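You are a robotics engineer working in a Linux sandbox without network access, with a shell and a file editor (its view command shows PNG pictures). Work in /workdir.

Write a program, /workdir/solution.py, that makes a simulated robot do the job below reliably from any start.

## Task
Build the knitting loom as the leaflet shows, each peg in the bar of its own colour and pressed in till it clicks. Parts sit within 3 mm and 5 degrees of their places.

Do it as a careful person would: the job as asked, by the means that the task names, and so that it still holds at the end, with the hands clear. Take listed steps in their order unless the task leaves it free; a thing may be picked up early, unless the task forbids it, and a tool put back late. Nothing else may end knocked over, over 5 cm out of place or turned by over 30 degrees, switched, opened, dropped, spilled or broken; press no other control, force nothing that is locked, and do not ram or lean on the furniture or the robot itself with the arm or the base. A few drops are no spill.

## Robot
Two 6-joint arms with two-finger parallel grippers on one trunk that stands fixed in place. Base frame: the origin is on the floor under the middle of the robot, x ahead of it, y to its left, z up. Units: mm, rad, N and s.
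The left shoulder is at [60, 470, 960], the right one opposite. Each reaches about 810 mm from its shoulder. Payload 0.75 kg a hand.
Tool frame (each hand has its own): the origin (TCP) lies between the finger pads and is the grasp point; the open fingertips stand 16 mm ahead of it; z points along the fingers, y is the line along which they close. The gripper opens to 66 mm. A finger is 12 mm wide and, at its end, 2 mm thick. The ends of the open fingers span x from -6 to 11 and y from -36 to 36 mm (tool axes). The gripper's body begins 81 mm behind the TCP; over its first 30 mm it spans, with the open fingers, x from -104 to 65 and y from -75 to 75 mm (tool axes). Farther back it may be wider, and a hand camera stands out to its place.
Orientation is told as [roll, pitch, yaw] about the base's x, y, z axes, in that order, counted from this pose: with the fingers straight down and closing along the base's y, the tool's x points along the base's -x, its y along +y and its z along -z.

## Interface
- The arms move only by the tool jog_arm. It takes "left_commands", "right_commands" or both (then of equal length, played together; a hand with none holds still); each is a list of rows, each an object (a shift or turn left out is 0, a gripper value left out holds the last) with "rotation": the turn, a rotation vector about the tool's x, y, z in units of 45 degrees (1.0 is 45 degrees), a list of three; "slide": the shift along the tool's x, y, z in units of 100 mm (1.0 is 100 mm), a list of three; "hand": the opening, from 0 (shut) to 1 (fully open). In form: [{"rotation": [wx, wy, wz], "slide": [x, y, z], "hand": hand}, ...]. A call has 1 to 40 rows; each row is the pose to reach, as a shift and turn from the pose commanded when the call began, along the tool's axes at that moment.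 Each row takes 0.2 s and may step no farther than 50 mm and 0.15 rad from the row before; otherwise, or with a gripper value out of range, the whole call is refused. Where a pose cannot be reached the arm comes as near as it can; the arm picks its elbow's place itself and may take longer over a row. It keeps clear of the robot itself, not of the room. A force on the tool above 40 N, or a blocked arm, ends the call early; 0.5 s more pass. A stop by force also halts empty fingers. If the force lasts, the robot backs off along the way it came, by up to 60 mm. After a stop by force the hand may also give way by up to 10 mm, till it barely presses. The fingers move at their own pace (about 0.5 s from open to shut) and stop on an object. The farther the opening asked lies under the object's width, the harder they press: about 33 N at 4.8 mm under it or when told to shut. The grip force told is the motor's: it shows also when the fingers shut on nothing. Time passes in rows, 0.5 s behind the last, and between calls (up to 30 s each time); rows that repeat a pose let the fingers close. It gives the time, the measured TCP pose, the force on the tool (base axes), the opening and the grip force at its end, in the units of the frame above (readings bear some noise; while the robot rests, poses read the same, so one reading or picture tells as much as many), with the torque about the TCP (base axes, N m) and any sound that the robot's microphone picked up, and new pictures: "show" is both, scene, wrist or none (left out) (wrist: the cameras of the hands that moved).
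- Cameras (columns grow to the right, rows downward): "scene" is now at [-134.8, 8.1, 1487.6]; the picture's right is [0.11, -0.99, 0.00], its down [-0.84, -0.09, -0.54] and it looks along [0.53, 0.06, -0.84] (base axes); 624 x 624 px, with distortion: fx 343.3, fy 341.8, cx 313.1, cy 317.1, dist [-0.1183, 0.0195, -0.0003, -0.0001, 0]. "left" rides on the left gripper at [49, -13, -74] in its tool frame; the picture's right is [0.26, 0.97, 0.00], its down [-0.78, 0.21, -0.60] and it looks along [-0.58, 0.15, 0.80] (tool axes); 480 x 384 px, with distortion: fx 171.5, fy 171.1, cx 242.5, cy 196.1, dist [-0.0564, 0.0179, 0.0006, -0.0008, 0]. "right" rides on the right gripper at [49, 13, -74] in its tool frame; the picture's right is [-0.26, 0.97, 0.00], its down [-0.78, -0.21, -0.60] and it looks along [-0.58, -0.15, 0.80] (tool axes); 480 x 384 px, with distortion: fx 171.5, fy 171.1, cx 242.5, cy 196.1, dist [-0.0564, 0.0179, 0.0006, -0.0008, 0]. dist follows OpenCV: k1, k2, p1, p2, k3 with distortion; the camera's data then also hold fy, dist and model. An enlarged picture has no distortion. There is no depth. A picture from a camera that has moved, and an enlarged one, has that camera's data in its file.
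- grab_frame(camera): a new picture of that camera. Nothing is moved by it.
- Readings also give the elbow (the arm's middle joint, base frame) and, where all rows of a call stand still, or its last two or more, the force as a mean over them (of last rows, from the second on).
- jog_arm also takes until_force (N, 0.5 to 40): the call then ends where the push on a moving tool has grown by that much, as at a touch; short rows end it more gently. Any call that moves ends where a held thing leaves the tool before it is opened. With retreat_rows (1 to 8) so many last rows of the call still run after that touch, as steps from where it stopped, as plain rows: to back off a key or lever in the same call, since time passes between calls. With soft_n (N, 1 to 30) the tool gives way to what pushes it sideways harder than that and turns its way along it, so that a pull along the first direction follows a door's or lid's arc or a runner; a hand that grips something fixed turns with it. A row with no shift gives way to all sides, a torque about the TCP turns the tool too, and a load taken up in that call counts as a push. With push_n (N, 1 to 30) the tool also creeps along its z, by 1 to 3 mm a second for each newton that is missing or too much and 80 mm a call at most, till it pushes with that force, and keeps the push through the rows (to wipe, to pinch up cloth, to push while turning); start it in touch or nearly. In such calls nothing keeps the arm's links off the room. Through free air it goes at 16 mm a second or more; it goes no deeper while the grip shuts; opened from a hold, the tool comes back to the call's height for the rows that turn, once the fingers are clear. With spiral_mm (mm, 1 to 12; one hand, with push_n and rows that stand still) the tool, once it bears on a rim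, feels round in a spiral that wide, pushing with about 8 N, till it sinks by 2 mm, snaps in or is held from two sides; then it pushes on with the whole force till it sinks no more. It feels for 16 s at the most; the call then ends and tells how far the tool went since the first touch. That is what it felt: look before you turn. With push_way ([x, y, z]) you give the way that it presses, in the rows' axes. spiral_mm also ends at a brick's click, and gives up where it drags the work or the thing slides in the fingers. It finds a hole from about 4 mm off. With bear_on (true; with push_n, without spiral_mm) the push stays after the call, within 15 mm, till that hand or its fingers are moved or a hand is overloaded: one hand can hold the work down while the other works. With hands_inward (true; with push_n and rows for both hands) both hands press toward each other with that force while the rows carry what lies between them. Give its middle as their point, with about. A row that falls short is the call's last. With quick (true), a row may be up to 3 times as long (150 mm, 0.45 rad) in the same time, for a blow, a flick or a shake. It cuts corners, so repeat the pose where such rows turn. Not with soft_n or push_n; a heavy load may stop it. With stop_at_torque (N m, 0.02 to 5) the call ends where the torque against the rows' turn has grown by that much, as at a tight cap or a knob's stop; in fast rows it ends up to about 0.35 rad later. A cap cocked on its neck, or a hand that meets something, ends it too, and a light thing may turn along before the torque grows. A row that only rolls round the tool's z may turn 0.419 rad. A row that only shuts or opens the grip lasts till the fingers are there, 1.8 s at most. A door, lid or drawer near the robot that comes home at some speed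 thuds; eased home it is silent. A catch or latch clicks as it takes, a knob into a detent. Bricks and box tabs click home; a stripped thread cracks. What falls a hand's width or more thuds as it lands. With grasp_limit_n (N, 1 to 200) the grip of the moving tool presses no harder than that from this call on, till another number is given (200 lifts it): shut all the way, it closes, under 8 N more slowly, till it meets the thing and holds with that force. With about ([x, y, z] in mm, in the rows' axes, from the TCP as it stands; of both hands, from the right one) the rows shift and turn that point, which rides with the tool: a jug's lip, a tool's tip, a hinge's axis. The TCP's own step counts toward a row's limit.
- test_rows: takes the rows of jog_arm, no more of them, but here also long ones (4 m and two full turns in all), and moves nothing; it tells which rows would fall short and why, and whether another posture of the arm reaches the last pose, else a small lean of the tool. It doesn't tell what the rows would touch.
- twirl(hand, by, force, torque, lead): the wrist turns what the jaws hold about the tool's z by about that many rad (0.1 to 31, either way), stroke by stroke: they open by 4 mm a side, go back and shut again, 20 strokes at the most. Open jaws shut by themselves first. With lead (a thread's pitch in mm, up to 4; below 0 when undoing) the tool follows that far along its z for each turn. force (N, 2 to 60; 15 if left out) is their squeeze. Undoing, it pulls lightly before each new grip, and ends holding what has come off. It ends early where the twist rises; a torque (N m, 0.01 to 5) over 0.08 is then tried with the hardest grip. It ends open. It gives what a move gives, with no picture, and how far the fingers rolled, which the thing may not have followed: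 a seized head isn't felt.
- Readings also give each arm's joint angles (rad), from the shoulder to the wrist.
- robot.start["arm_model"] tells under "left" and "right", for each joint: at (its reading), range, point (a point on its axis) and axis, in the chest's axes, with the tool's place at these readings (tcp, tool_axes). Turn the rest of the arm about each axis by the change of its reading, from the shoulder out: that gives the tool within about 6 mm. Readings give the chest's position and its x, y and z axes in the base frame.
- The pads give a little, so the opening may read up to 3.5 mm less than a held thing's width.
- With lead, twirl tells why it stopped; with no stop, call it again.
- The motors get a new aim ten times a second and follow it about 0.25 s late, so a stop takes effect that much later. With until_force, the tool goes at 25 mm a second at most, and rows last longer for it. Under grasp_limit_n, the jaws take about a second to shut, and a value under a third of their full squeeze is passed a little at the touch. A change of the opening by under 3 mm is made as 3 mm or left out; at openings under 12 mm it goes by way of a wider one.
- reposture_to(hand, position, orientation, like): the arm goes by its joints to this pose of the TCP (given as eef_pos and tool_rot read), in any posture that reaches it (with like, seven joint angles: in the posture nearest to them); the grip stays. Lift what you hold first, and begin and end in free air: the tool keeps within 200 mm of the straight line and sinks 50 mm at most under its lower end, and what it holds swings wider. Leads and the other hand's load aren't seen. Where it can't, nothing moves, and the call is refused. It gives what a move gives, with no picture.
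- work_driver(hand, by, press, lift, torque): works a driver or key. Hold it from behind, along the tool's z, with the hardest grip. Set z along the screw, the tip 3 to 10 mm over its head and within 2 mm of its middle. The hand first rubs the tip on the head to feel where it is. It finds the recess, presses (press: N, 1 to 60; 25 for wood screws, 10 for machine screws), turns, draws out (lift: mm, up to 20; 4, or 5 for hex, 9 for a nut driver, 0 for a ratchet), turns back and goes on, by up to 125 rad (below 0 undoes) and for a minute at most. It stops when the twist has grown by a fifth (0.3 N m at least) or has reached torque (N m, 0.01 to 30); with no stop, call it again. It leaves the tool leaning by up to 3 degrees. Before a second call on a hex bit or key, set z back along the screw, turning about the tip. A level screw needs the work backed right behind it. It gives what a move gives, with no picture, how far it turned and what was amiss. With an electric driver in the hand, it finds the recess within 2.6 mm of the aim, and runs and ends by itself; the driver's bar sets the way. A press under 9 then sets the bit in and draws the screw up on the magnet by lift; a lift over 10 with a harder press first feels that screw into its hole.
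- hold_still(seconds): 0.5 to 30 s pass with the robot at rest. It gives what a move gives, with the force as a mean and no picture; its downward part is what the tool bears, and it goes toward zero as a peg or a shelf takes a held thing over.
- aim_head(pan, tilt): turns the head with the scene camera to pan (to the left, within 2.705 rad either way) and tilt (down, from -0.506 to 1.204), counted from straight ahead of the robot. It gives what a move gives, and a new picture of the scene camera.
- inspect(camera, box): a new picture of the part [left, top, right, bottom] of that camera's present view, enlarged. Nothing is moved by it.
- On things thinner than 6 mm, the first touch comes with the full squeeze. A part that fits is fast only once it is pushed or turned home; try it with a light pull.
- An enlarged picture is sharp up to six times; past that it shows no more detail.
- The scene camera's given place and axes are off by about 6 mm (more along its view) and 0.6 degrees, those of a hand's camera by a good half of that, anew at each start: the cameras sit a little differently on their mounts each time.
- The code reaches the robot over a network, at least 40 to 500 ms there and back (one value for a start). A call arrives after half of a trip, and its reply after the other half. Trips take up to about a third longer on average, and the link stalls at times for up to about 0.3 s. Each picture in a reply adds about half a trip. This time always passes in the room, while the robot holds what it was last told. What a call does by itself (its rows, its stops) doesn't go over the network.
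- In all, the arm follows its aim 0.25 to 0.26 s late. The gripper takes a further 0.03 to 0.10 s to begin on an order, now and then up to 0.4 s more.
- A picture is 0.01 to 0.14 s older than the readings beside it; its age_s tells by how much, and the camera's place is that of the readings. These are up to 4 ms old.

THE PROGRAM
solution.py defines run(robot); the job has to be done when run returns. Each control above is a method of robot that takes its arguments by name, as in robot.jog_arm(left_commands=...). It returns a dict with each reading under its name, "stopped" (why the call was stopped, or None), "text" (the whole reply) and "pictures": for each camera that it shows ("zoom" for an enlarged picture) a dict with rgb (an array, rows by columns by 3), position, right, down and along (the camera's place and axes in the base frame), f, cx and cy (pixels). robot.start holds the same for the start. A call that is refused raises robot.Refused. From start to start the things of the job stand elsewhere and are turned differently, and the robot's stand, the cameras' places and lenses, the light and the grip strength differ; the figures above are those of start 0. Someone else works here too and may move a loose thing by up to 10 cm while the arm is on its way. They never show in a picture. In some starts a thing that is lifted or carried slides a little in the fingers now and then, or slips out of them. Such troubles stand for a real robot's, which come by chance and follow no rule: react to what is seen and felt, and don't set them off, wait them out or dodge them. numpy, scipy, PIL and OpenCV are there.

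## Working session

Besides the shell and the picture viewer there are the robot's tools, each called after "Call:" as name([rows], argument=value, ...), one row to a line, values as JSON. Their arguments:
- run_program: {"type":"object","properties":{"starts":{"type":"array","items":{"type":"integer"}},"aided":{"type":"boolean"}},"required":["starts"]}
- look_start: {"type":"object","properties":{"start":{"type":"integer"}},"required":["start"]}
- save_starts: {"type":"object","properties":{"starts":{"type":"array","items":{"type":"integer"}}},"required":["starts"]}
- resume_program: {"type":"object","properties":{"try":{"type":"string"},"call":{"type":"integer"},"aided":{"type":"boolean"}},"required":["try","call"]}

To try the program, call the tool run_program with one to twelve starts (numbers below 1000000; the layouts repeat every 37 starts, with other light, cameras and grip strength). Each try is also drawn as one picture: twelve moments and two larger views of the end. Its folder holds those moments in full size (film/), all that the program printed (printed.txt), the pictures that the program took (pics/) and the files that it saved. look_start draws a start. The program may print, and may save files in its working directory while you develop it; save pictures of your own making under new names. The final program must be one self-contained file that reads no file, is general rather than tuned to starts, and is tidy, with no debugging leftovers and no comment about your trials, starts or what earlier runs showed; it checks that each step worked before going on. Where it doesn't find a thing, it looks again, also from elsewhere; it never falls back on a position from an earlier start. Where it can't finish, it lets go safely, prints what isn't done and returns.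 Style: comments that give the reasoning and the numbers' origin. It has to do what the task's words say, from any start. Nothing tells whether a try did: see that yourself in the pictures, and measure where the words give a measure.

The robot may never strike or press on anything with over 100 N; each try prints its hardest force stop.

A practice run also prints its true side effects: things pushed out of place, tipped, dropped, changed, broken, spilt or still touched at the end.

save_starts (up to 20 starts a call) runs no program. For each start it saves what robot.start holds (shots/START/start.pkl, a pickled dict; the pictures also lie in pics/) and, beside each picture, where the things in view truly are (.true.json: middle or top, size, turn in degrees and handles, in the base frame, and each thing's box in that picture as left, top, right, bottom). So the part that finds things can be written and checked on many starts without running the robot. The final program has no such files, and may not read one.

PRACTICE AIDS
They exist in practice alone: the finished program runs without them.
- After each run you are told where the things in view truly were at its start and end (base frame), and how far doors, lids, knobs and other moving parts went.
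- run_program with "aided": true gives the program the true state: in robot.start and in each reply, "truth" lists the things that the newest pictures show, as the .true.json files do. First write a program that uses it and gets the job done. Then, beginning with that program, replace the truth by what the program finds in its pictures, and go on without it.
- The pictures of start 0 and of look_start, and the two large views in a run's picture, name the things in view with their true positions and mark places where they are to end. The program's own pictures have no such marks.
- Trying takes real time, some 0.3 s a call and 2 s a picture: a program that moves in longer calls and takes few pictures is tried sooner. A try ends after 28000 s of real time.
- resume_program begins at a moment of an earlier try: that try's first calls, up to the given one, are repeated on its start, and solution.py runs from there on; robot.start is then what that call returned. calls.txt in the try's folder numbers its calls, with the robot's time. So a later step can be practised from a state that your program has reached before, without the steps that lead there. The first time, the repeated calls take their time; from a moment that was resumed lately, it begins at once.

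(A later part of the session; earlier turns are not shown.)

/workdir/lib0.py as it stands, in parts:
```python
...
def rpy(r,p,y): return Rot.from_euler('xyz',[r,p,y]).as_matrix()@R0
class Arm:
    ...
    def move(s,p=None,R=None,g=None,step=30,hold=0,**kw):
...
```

Call:
run_program(starts=[0], aided=true)

```text
start 0: the program ran to its end; ended at 10 s after 8 calls; force stops 0; side effects: none; picture: runs/004_start0/film.png
truly, at the start (base frame, mm): loom bar middle [474.0, 150.0, 749.0], turned -15.0 degrees; loom bar middle [476.0, 72.0, 749.0], turned -2.0 degrees; loom bar middle [304.0, 123.0, 749.0], turned 87.0 degrees; loom bar middle [624.0, 114.0, 749.0], turned 85.0 degrees; loom peg middle [442.0, -87.0, 770.0], turned 92.0 degrees; loom peg middle [550.0, -83.0, 770.0], turned 92.0 degrees; loom peg middle [405.0, -50.0, 770.0], turned 92.0 degrees; loom peg middle [513.0, -47.0, 770.0], turned 92.0 degrees; loom peg middle [477.0, -48.0, 770.0], turned 92.0 degrees; loom peg middle [585.0, -44.0, 770.0], turned 92.0 degrees; loom peg middle [514.0, -85.0, 770.0], turned 92.0 degrees; loom peg middle [586.0, -82.0, 770.0], turned 92.0 degrees; loom peg middle [441.0, -49.0, 770.0], turned 92.0 degrees; loom peg middle [478.0, -86.0, 770.0], turned 92.0 degrees; loom peg middle [549.0, -46.0, 770.0], turned 92.0 degrees; loom peg middle [406.0, -88.0, 770.0], turned 92.0 degrees
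truly, at the end (base frame, mm): loom bar middle [474.0, 150.0, 749.0], turned -15.0 degrees; loom bar middle [476.0, 72.0, 749.0], turned -2.0 degrees; loom bar middle [304.0, 123.0, 749.0], turned 87.0 degrees; loom bar middle [624.0, 114.0, 749.0], turned 85.0 degrees; loom peg middle [442.0, -87.0, 770.0], turned 92.0 degrees; loom peg middle [550.0, -83.0, 770.0], turned 92.0 degrees; loom peg middle [405.0, -50.0, 770.0], turned 92.0 degrees; loom peg middle [513.0, -47.0, 770.0], turned 92.0 degrees; loom peg middle [477.0, -48.0, 770.0], turned 92.0 degrees; loom peg middle [585.0, -44.0, 770.0], turned 92.0 degrees; loom peg middle [514.0, -85.0, 770.0], turned 92.0 degrees; loom peg middle [586.0, -82.0, 770.0], turned 92.0 degrees; loom peg middle [441.0, -49.0, 770.0], turned 92.0 degrees; loom peg middle [478.0, -86.0, 770.0], turned 92.0 degrees; loom peg middle [549.0, -46.0, 770.0], turned 92.0 degrees; loom peg middle [406.0, -88.0, 770.0], turned 92.0 degrees
left cmd [ 200.  330. 1150.] got [ 202.   327.6 1149.2] err [ 2.  -2.4 -0.8] roterr [-0.29 -0.11 -0.  ] F [ 2.4 -4.   4.8] w 66.0 None
right cmd [ 480.  -50. 1040.] got [ 427.2  -80.3 1043.8] err [-52.8 -30.3   3.8] roterr [ 1.000e-02 -1.800e-01 -2.909e+01] F [-5.  -5.  -1.8] w 66.0 None
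right cmd [ 500.   90. 1030.] got [ 512.6   31.  1034. ] err [ 12.6 -59.    4. ] roterr [ -2.47   0.63 -28.8 ] F [8.2 7.3 7.7] w 66.0 None
clock: 7.2
left_eef_pos: [201.3, 328.5, 1148.7]
left_tool_rot: [-0.004, 0.002, 0.002]
left_contact_force: [2.4, -3.0, 2.5]
left_ft_torque: [-0.07, -0.15, 0.06]
left_width: 66.0
left_grip_force: 0.0
left_joint angles: [0.782, -0.478, 0.0, 1.728, 0.003, 1.892, 0.784]
left_elbow: [-0.1, 530.0, 1253.9]
right_eef_pos: [512.6, 31.0, 1034.0]
right_tool_rot: [0.0, -0.656, 1.068]
right_contact_force: [8.2, 7.3, 7.7]
right_ft_torque: [-0.13, 0.06, -0.05]
right_width: 66.0
right_grip_force: 0.0
right_joint angles: [0.785, 1.061, 0.0, 0.033, 0.173, 1.414, -0.255]
right_elbow: [266.0, -264.0, 1055.0]
right joints allow a turn about the tool's z of: [3.316, -2.618]
chest position: [-0.1, 0.1, 960.0]
chest axes: [[1.0, 0.0, 0.0], [0.0, 1.0, 0.0], [0.0, 0.0, 1.0]]
head pan, tilt: [0.11, 1.004]
```

```bash
cd /workdir; cat runs/004_start0/calls.txt; ls runs/004_start0/pics; cat > mont.py <<'E'
import sys,cv2,numpy as np
# usage: mont.py out cols scale files...
out,cols,sc=sys.argv[1],int(sys.argv[2]),float(sys.argv[3])
ims=[]
for f in sys.argv[4:]:
    im=cv2.imread(f); im=cv2.resize(im,None,fx=sc,fy=sc,interpolation=cv2.INTER_AREA if sc<1 else cv2.INTER_CUBIC)
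    cv2.putText(im,f.split('/')[-1][:-4],(3,12),0,0.4,(255,255,255),1); ims.append(im)
H=max(i.shape[0] for i in ims);W=max(i.shape[1] for i in ims)
rows=(len(ims)+cols-1)//cols
m=np.zeros((rows*H,cols*W,3),np.uint8)
for k,i in enumerate(ims): m[k//cols*H:k//cols*H+i.shape[0],k%cols*W:k%cols*W+i.shape[1]]=i
cv2.imwrite(out,m)
E
python3 mont.py m.png 3 1 runs/004_start0/pics/003_{scene,right}.png runs/004_start0/pics/004_zoom.png
```

```text
1 2.5 s jog_arm
2 5.1 s jog_arm
3 7.2 s jog_arm
4 7.8 s inspect
5 8.3 s inspect
6 8.8 s inspect
7 9.2 s inspect
8 9.7 s inspect
000_left.json
000_left.png
000_right.json
000_right.png
000_scene.json
000_scene.png
004_right.json
004_right.png
004_scene.json
004_scene.png
005_zoom.json
005_zoom.png
006_zoom.json
006_zoom.png
007_zoom.json
007_zoom.png
008_zoom.json
008_zoom.png
009_zoom.json
009_zoom.png[ WARN:0@0.008] global loadsave.cpp:275 findDecoder imread_('runs/004_start0/pics/003_scene.png'): can't open/read file: check file path/integrity
Traceback (most recent call last):
  File "/workdir/mont.py", line 6, in <module>
    im=cv2.imread(f); im=cv2.resize(im,None,fx=sc,fy=sc,interpolation=cv2.INTER_AREA if sc<1 else cv2.INTER_CUBIC)
                         ~~~~~~~~~~^^^^^^^^^^^^^^^^^^^^^^^^^^^^^^^^^^^^^^^^^^^^^^^^^^^^^^^^^^^^^^^^^^^^^^^^^^^^^^^
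cv2.error: OpenCV(4.12.0) /io/opencv/modules/imgproc/src/resize.cpp:4208: error: (-215:Assertion failed) !ssize.empty() in function 'resize'
```

View /workdir/m.png

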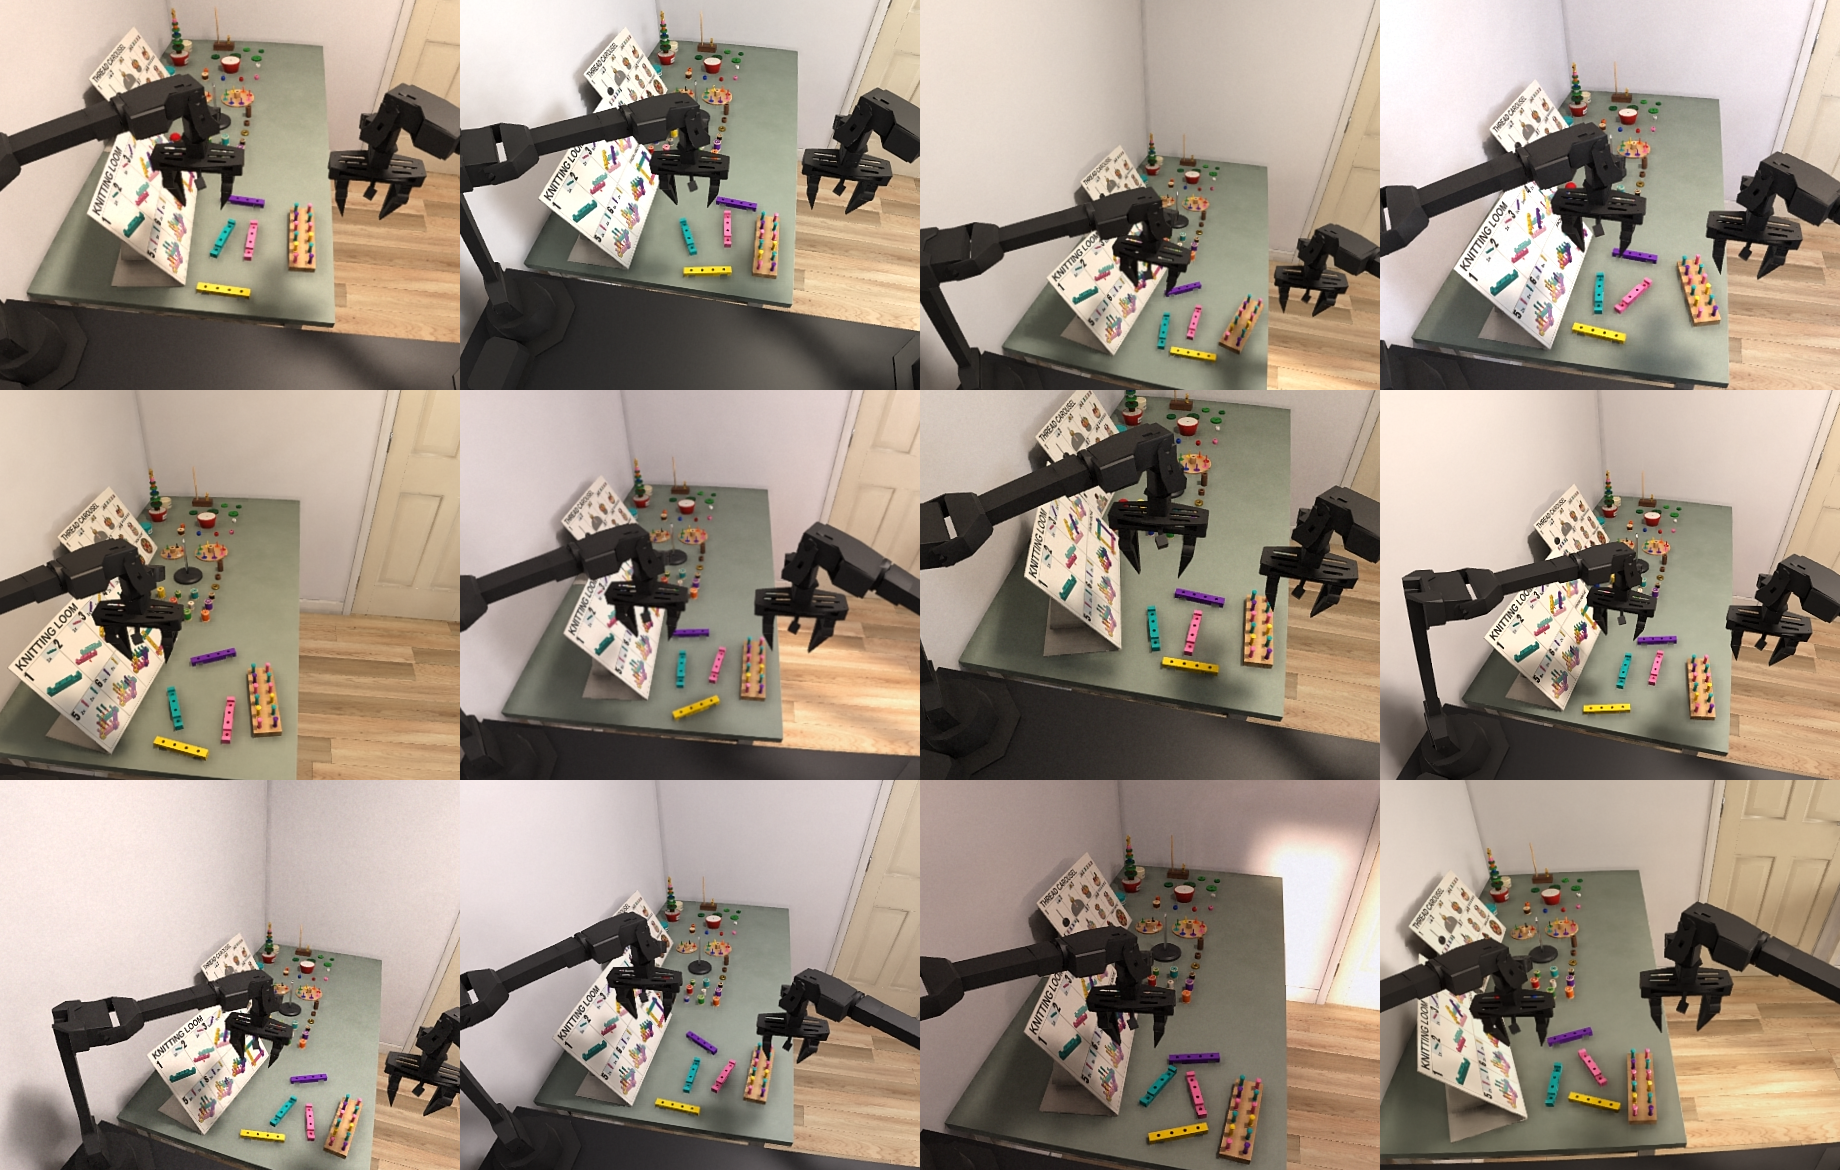

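```bash
cd /workdir; cat lib0.py > solution.py; cat >> solution.py <<'E'
def run(robot):
    L=Arm(robot,'left'); R=Arm(robot,'right')
    L.move([200,330,1150],rpy(0,0,0))
    R.move([400,-100,960],rpy(0,-0.3,np.pi/2))
    r=R.move([470,60,930],rpy(0,-0.9,np.pi/2),show='both')
    for box in ([130,10,350,170],[130,10,250,100],[230,10,350,100],[130,80,250,170],[230,80,350,170]):
        robot.inspect(camera='right',box=box)
    robot.inspect(camera='scene',box=[250,150,450,350])
E
```

```text
(no output)
```

Call:
run_program(starts=[0])

```text
start 0: the program ran to its end; ended at 11 s after 9 calls; force stops 0; side effects: none; picture: runs/005_start0/film.png
truly, at the start (base frame, mm): loom bar middle [474.0, 150.0, 749.0], turned -15.0 degrees; loom bar middle [476.0, 72.0, 749.0], turned -2.0 degrees; loom bar middle [304.0, 123.0, 749.0], turned 87.0 degrees; loom bar middle [624.0, 114.0, 749.0], turned 85.0 degrees; loom peg middle [442.0, -87.0, 770.0], turned 92.0 degrees; loom peg middle [550.0, -83.0, 770.0], turned 92.0 degrees; loom peg middle [405.0, -50.0, 770.0], turned 92.0 degrees; loom peg middle [513.0, -47.0, 770.0], turned 92.0 degrees; loom peg middle [477.0, -48.0, 770.0], turned 92.0 degrees; loom peg middle [585.0, -44.0, 770.0], turned 92.0 degrees; loom peg middle [514.0, -85.0, 770.0], turned 92.0 degrees; loom peg middle [586.0, -82.0, 770.0], turned 92.0 degrees; loom peg middle [441.0, -49.0, 770.0], turned 92.0 degrees; loom peg middle [478.0, -86.0, 770.0], turned 92.0 degrees; loom peg middle [549.0, -46.0, 770.0], turned 92.0 degrees; loom peg middle [406.0, -88.0, 770.0], turned 92.0 degrees
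truly, at the end (base frame, mm): loom bar middle [474.0, 150.0, 749.0], turned -15.0 degrees; loom bar middle [476.0, 72.0, 749.0], turned -2.0 degrees; loom bar middle [304.0, 123.0, 749.0], turned 87.0 degrees; loom bar middle [624.0, 114.0, 749.0], turned 85.0 degrees; loom peg middle [442.0, -87.0, 770.0], turned 92.0 degrees; loom peg middle [550.0, -83.0, 770.0], turned 92.0 degrees; loom peg middle [405.0, -50.0, 770.0], turned 92.0 degrees; loom peg middle [513.0, -47.0, 770.0], turned 92.0 degrees; loom peg middle [477.0, -48.0, 770.0], turned 92.0 degrees; loom peg middle [585.0, -44.0, 770.0], turned 92.0 degrees; loom peg middle [514.0, -85.0, 770.0], turned 92.0 degrees; loom peg middle [586.0, -82.0, 770.0], turned 92.0 degrees; loom peg middle [441.0, -49.0, 770.0], turned 92.0 degrees; loom peg middle [478.0, -86.0, 770.0], turned 92.0 degrees; loom peg middle [549.0, -46.0, 770.0], turned 92.0 degrees; loom peg middle [406.0, -88.0, 770.0], turned 92.0 degrees
left cmd [ 200.  330. 1150.] got [ 202.   327.6 1149.2] err [ 2.  -2.4 -0.8] roterr [-0.29 -0.11 -0.  ] F [ 2.4 -4.   4.8] w 66.0 None
right cmd [ 400. -100.  960.] got [ 396.4 -101.7  962.6] err [-3.6 -1.7  2.6] roterr [-0.4   0.   -0.22] F [-8.2 -7.3 -1.9] w 66.0 None
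right cmd [470.  60. 930.] got [469.5  56.1 931.3] err [-0.5 -3.9  1.3] roterr [-0.69  0.11  0.15] F [ -9.9 -10.7   0.5] w 66.0 None
```

```bash
cd /workdir; d=$(ls -d runs/* | tail -1); ls $d/pics | grep png; python3 mont.py m.png 3 1 $d/pics/*_right.png $d/pics/010_zoom.png
```

```text
000_left.png
000_right.png
000_scene.png
004_right.png
004_scene.png
005_zoom.png
006_zoom.png
007_zoom.png
008_zoom.png
009_zoom.png
010_zoom.png
```

```bash
cd /workdir; python3 - <<'E'
import cv2,numpy as np
d='runs/005_start0/pics/'
a=cv2.imread(d+'004_right.png')[::-1,::-1]; b=cv2.imread(d+'005_zoom.png')[::-1,::-1]; c=cv2.imread(d+'010_zoom.png')
print(a.shape,b.shape)
m=np.zeros((624,480+480+624,3),np.uint8); m[:384,:480]=a; m[:b.shape[0],480:480+b.shape[1]]=b; m[:,960:]=c
cv2.imwrite('m.png',m)
E
```

```text
(384, 480, 3) (384, 480, 3)
```

View /workdir/m.png

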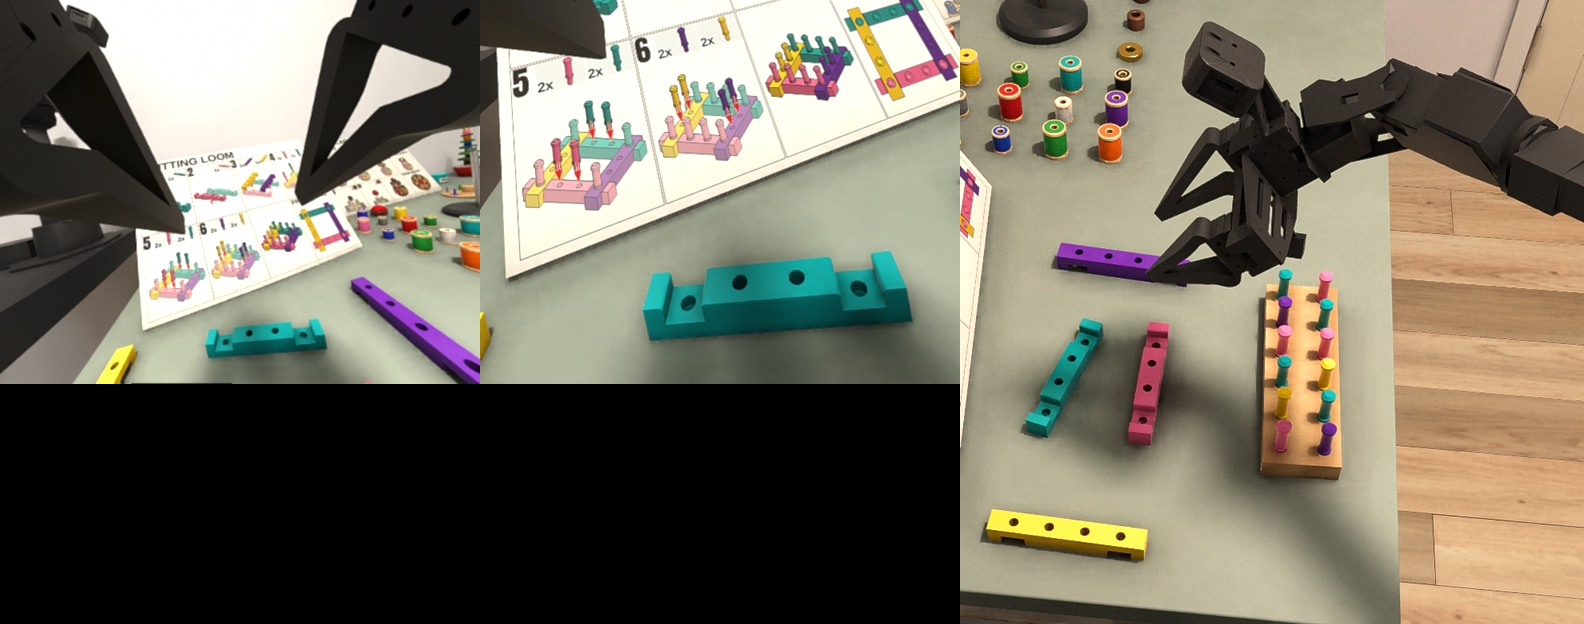

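```bash
cd /workdir; cat lib0.py > solution.py; cat >> solution.py <<'E'
def run(robot):
    L=Arm(robot,'left'); R=Arm(robot,'right')
    L.move([200,330,1150],rpy(0,0,0))
    R.move([400,-100,960],rpy(0,-0.3,np.pi/2))
    r=R.move([490,100,1020],rpy(0,-0.9,np.pi/2),show='both')
    for box in ([150,50,350,210],[250,130,350,210],[150,130,250,210],[250,50,350,130],[150,50,250,130]):
        robot.inspect(camera='right',box=box)
E
```

```text
(no output)
```

Call:
run_program(starts=[0], aided=true)

```text
start 0: the program ran to its end; ended at 11 s after 8 calls; force stops 0; side effects: none; picture: runs/006_start0/film.png
truly, at the start (base frame, mm): loom bar middle [474.0, 150.0, 749.0], turned -15.0 degrees; loom bar middle [476.0, 72.0, 749.0], turned -2.0 degrees; loom bar middle [304.0, 123.0, 749.0], turned 87.0 degrees; loom bar middle [624.0, 114.0, 749.0], turned 85.0 degrees; loom peg middle [442.0, -87.0, 770.0], turned 92.0 degrees; loom peg middle [550.0, -83.0, 770.0], turned 92.0 degrees; loom peg middle [405.0, -50.0, 770.0], turned 92.0 degrees; loom peg middle [513.0, -47.0, 770.0], turned 92.0 degrees; loom peg middle [477.0, -48.0, 770.0], turned 92.0 degrees; loom peg middle [585.0, -44.0, 770.0], turned 92.0 degrees; loom peg middle [514.0, -85.0, 770.0], turned 92.0 degrees; loom peg middle [586.0, -82.0, 770.0], turned 92.0 degrees; loom peg middle [441.0, -49.0, 770.0], turned 92.0 degrees; loom peg middle [478.0, -86.0, 770.0], turned 92.0 degrees; loom peg middle [549.0, -46.0, 770.0], turned 92.0 degrees; loom peg middle [406.0, -88.0, 770.0], turned 92.0 degrees
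truly, at the end (base frame, mm): loom bar middle [474.0, 150.0, 749.0], turned -15.0 degrees; loom bar middle [476.0, 72.0, 749.0], turned -2.0 degrees; loom bar middle [304.0, 123.0, 749.0], turned 87.0 degrees; loom bar middle [624.0, 114.0, 749.0], turned 85.0 degrees; loom peg middle [442.0, -87.0, 770.0], turned 92.0 degrees; loom peg middle [550.0, -83.0, 770.0], turned 92.0 degrees; loom peg middle [405.0, -50.0, 770.0], turned 92.0 degrees; loom peg middle [513.0, -47.0, 770.0], turned 92.0 degrees; loom peg middle [477.0, -48.0, 770.0], turned 92.0 degrees; loom peg middle [585.0, -44.0, 770.0], turned 92.0 degrees; loom peg middle [514.0, -85.0, 770.0], turned 92.0 degrees; loom peg middle [586.0, -82.0, 770.0], turned 92.0 degrees; loom peg middle [441.0, -49.0, 770.0], turned 92.0 degrees; loom peg middle [478.0, -86.0, 770.0], turned 92.0 degrees; loom peg middle [549.0, -46.0, 770.0], turned 92.0 degrees; loom peg middle [406.0, -88.0, 770.0], turned 92.0 degrees
left cmd [ 200.  330. 1150.] got [ 202.   327.6 1149.2] err [ 2.  -2.4 -0.8] roterr [-0.29 -0.11 -0.  ] F [ 2.4 -4.   4.8] w 66.0 None
right cmd [ 400. -100.  960.] got [ 396.4 -101.7  962.6] err [-3.6 -1.7  2.6] roterr [-0.4   0.   -0.22] F [-8.2 -7.3 -1.9] w 66.0 None
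right cmd [ 490.  100. 1020.] got [ 478.1   67.9 1013.1] err [-11.9 -32.1  -6.9] roterr [-5.56  0.02 -0.39] F [-7.5 -8.3 -1.1] w 66.0 None
```

```bash
cd /workdir; python3 - <<'E'
import cv2,numpy as np,glob
d=sorted(glob.glob('runs/*'))[-1]+'/pics/'
f=['004_right']+['%03d_zoom'%i for i in (5,6,7,8,9)]
ims=[cv2.imread(d+x+'.png')[::-1,::-1] for x in f]
m=np.vstack([np.hstack([ims[0],ims[2],ims[3]]),np.hstack([ims[1],ims[4],ims[5]])])
cv2.imwrite('m.png',m)
E
```

```text
(no output)
```

View /workdir/m.png

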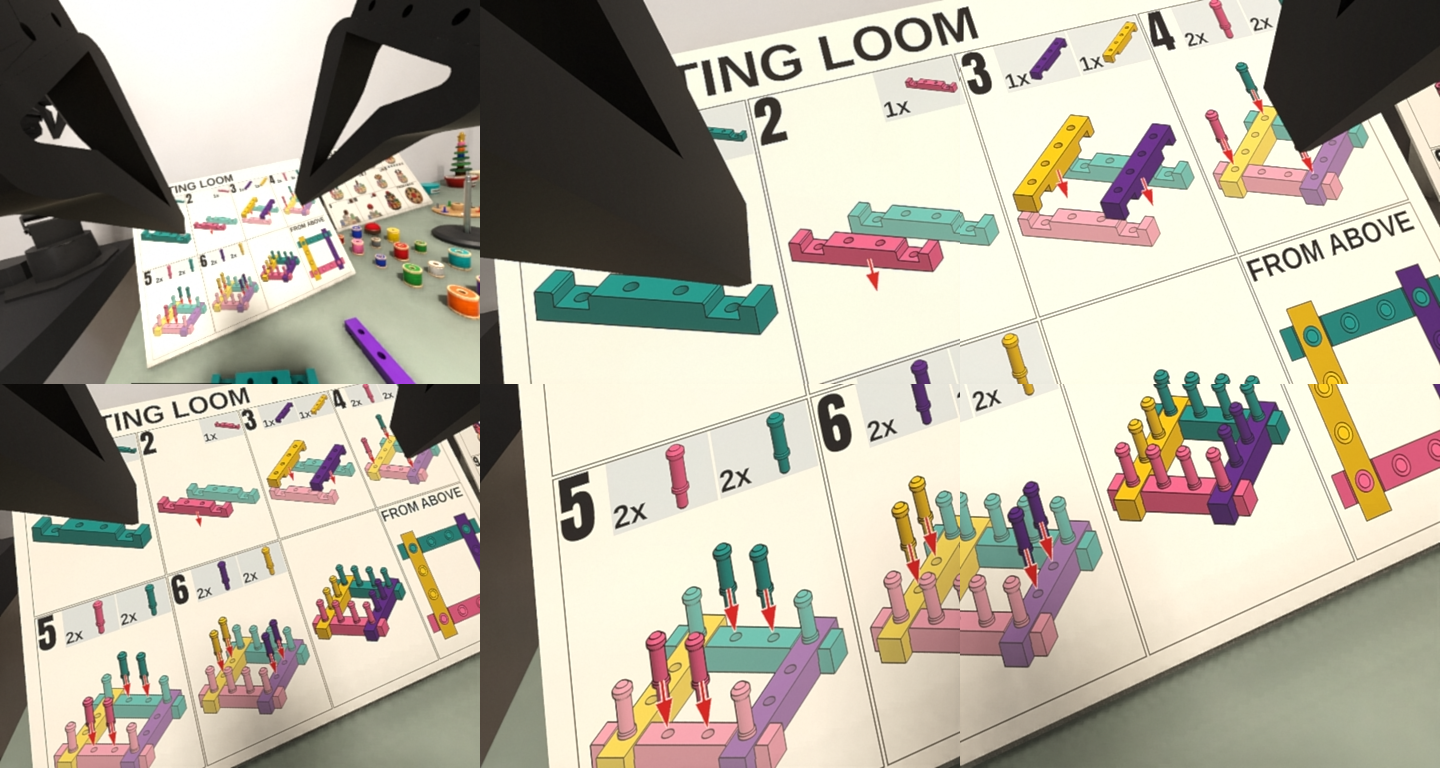

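```bash
cd /workdir
cat lib0.py > solution.py; cat >> solution.py <<'E'
LOG=[]
def keep(r,tag):
    LOG.append((tag,{k:v for k,v in r.items()}))
def run(robot):
    L=Arm(robot,'left'); R=Arm(robot,'right')
    keep(robot.start,'start')
    def shot(A,tag,boxes=()):
        r=robot.grab_frame(camera=A.side); r={**A.r,'pictures':r['pictures'],'cmd':(A.p,A.R)}; keep(r,tag)
        for b in boxes:
            z=robot.inspect(camera=A.side,box=b); keep({**A.r,'pictures':z['pictures'],'cmd':(A.p,A.R)},tag+'z')
    L.move([400,120,900],rpy(0,0,0)); shot(L,'L')
    L.move([470,120,830],rpy(0,0,-np.pi/2)); shot(L,'L',[[120,0,360,192]])
    L.move([470,140,800],rpy(0,0,-np.pi/2)); shot(L,'L',[[100,20,380,244]])
    L.move([470,72,800],rpy(0,0,0)); shot(L,'L',[[120,0,360,192]])
    L.move(g=0.3,hold=3); shot(L,'L')
    L.move(g=0.0,hold=3); shot(L,'L',[[200,140,300,220]])
    L.move([330,120,820],rpy(0,-0.6,-np.pi),g=1); shot(L,'L',[[120,0,360,192]])
    L.move([250,300,1000],rpy(0,0,-np.pi/2))
    R.move([400,-100,900],rpy(0,-0.6,0.8)); shot(R,'R')
    R.move([420,-80,830],rpy(0,-0.6,0.8)); shot(R,'R',[[120,20,360,212],[200,60,300,140]])
    R.move([550,-80,830],rpy(0,-0.6,0.8)); shot(R,'R',[[120,20,360,212]])
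    R.move([450,60,830],rpy(0,-0.6,0.9)); shot(R,'R',[[120,20,360,212]])
    R.move(g=0.0,hold=3); shot(R,'R',[[200,140,300,220]])
    pickle.dump(LOG,open('log.pkl','wb'))
E
```

```text
(no output)
```

Call:
run_program(starts=[0], aided=true)

```text
start 0: the program ran to its end; ended at 44 s after 35 calls; force stops 0; side effects: none; picture: runs/007_start0/film.png
truly, at the start (base frame, mm): loom bar middle [474.0, 150.0, 749.0], turned -15.0 degrees; loom bar middle [476.0, 72.0, 749.0], turned -2.0 degrees; loom bar middle [304.0, 123.0, 749.0], turned 87.0 degrees; loom bar middle [624.0, 114.0, 749.0], turned 85.0 degrees; loom peg middle [442.0, -87.0, 770.0], turned 92.0 degrees; loom peg middle [550.0, -83.0, 770.0], turned 92.0 degrees; loom peg middle [405.0, -50.0, 770.0], turned 92.0 degrees; loom peg middle [513.0, -47.0, 770.0], turned 92.0 degrees; loom peg middle [477.0, -48.0, 770.0], turned 92.0 degrees; loom peg middle [585.0, -44.0, 770.0], turned 92.0 degrees; loom peg middle [514.0, -85.0, 770.0], turned 92.0 degrees; loom peg middle [586.0, -82.0, 770.0], turned 92.0 degrees; loom peg middle [441.0, -49.0, 770.0], turned 92.0 degrees; loom peg middle [478.0, -86.0, 770.0], turned 92.0 degrees; loom peg middle [549.0, -46.0, 770.0], turned 92.0 degrees; loom peg middle [406.0, -88.0, 770.0], turned 92.0 degrees
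truly, at the end (base frame, mm): loom bar middle [474.0, 150.0, 749.0], turned -15.0 degrees; loom bar middle [476.0, 72.0, 749.0], turned -2.0 degrees; loom bar middle [304.0, 123.0, 749.0], turned 87.0 degrees; loom bar middle [624.0, 114.0, 749.0], turned 85.0 degrees; loom peg middle [442.0, -87.0, 770.0], turned 92.0 degrees; loom peg middle [405.0, -50.0, 770.0], turned 92.0 degrees; loom peg middle [513.0, -47.0, 770.0], turned 92.0 degrees; loom peg middle [477.0, -48.0, 770.0], turned 92.0 degrees; loom peg middle [585.0, -44.0, 770.0], turned 92.0 degrees; loom peg middle [441.0, -49.0, 770.0], turned 92.0 degrees; loom peg middle [478.0, -86.0, 770.0], turned 92.0 degrees; loom peg middle [549.0, -46.0, 770.0], turned 92.0 degrees; loom peg middle [406.0, -88.0, 770.0], turned 92.0 degrees; peg holder middle [496.0, -66.0, 750.0], turned 2.0 degrees; loom leaflet middle [510.0, 342.0, 873.0], turned 6.0 degrees; large cotton reel middle [797.0, 150.0, 757.0], turned 90.0 degrees
left cmd [400. 120. 900.] got [396.7 121.4 903.7] err [-3.3  1.4  3.7] roterr [ 0.23  0.23 -0.17] F [-7.4  6.7  0.6] w 66.0 None
left cmd [470. 120. 830.] got [468.1 119.2 833.1] err [-1.9 -0.8  3.1] roterr [-0.29  0.23  0.22] F [-7.4  5.3  1.2] w 66.0 None
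left cmd [470. 140. 800.] got [471.6 136.9 806.6] err [ 1.6 -3.1  6.6] roterr [-0.63 -0.17 -0.01] F [ 2.2 -1.8  3.6] w 66.0 None
left cmd [470.  72. 800.] got [470.9  72.8 803.1] err [0.9 0.8 3.1] roterr [-0.17  0.   -0.29] F [-7.   7.8  1. ] w 66.0 None
left cmd [470.  72. 800.] got [471.2  71.8 802.9] err [ 1.2 -0.2  2.9] roterr [-0.4  0.   0. ] F [-10.4  10.1   0.4] w 19.9 None
left cmd [470.  72. 800.] got [471.1  71.7 803. ] err [ 1.1 -0.3  3. ] roterr [-0.17  0.23  0.  ] F [-10.7  10.5   0.6] w 0.0 None
left cmd [330. 120. 820.] got [332.2 118.8 821.8] err [ 2.2 -1.2  1.8] roterr [-0.33 -0.4   0.6 ] F [-2.   2.6  0.3] w 66.0 None
left cmd [ 250.  300. 1000.] got [252.  298.4 998.8] err [ 2.  -1.6 -1.2] roterr [-0.52 -0.11 -0.01] F [ 6.1 -3.5  1.3] w 66.0 None
right cmd [ 400. -100.  900.] got [400.4 -98.6 909.4] err [0.4 1.4 9.4] roterr [ 0.52 -0.37  0.01] F [0.8 1.1 3.4] w 66.0 None
right cmd [420. -80. 830.] got [416.9 -81.6 833.9] err [-3.1 -1.6  3.9] roterr [-0.06  0.19  0.12] F [-5.4 -5.8  1.4] w 66.0 None
right cmd [550. -80. 830.] got [547.2 -80.9 832.5] err [-2.8 -0.9  2.5] roterr [0.16 0.17 0.05] F [-10.1  -7.1   1. ] w 66.0 None
right cmd [450.  60. 830.] got [450.5  57.8 833.4] err [ 0.5 -2.2  3.4] roterr [-0.01 -0.11 -0.12] F [ -8.8 -12.1   1. ] w 66.0 None
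right cmd [450.  60. 830.] got [450.4  58.8 833.7] err [ 0.4 -1.2  3.7] roterr [-0.09 -0.11  0.02] F [-2.  -4.9  2.1] w 0.0 None
```

```bash
cd /workdir; d=$(ls -d runs/* | tail -1); ls $d; python3 mont.py m.png 4 1 $(ls $d/pics/*.png | tail -n +4 | head -12); python3 mont.py m2.png 4 1 $(ls $d/pics/*.png | tail -n +16)
```

```text
calls.txt
film
film.png
log.pkl
pics
printed.txt
solution.py
```

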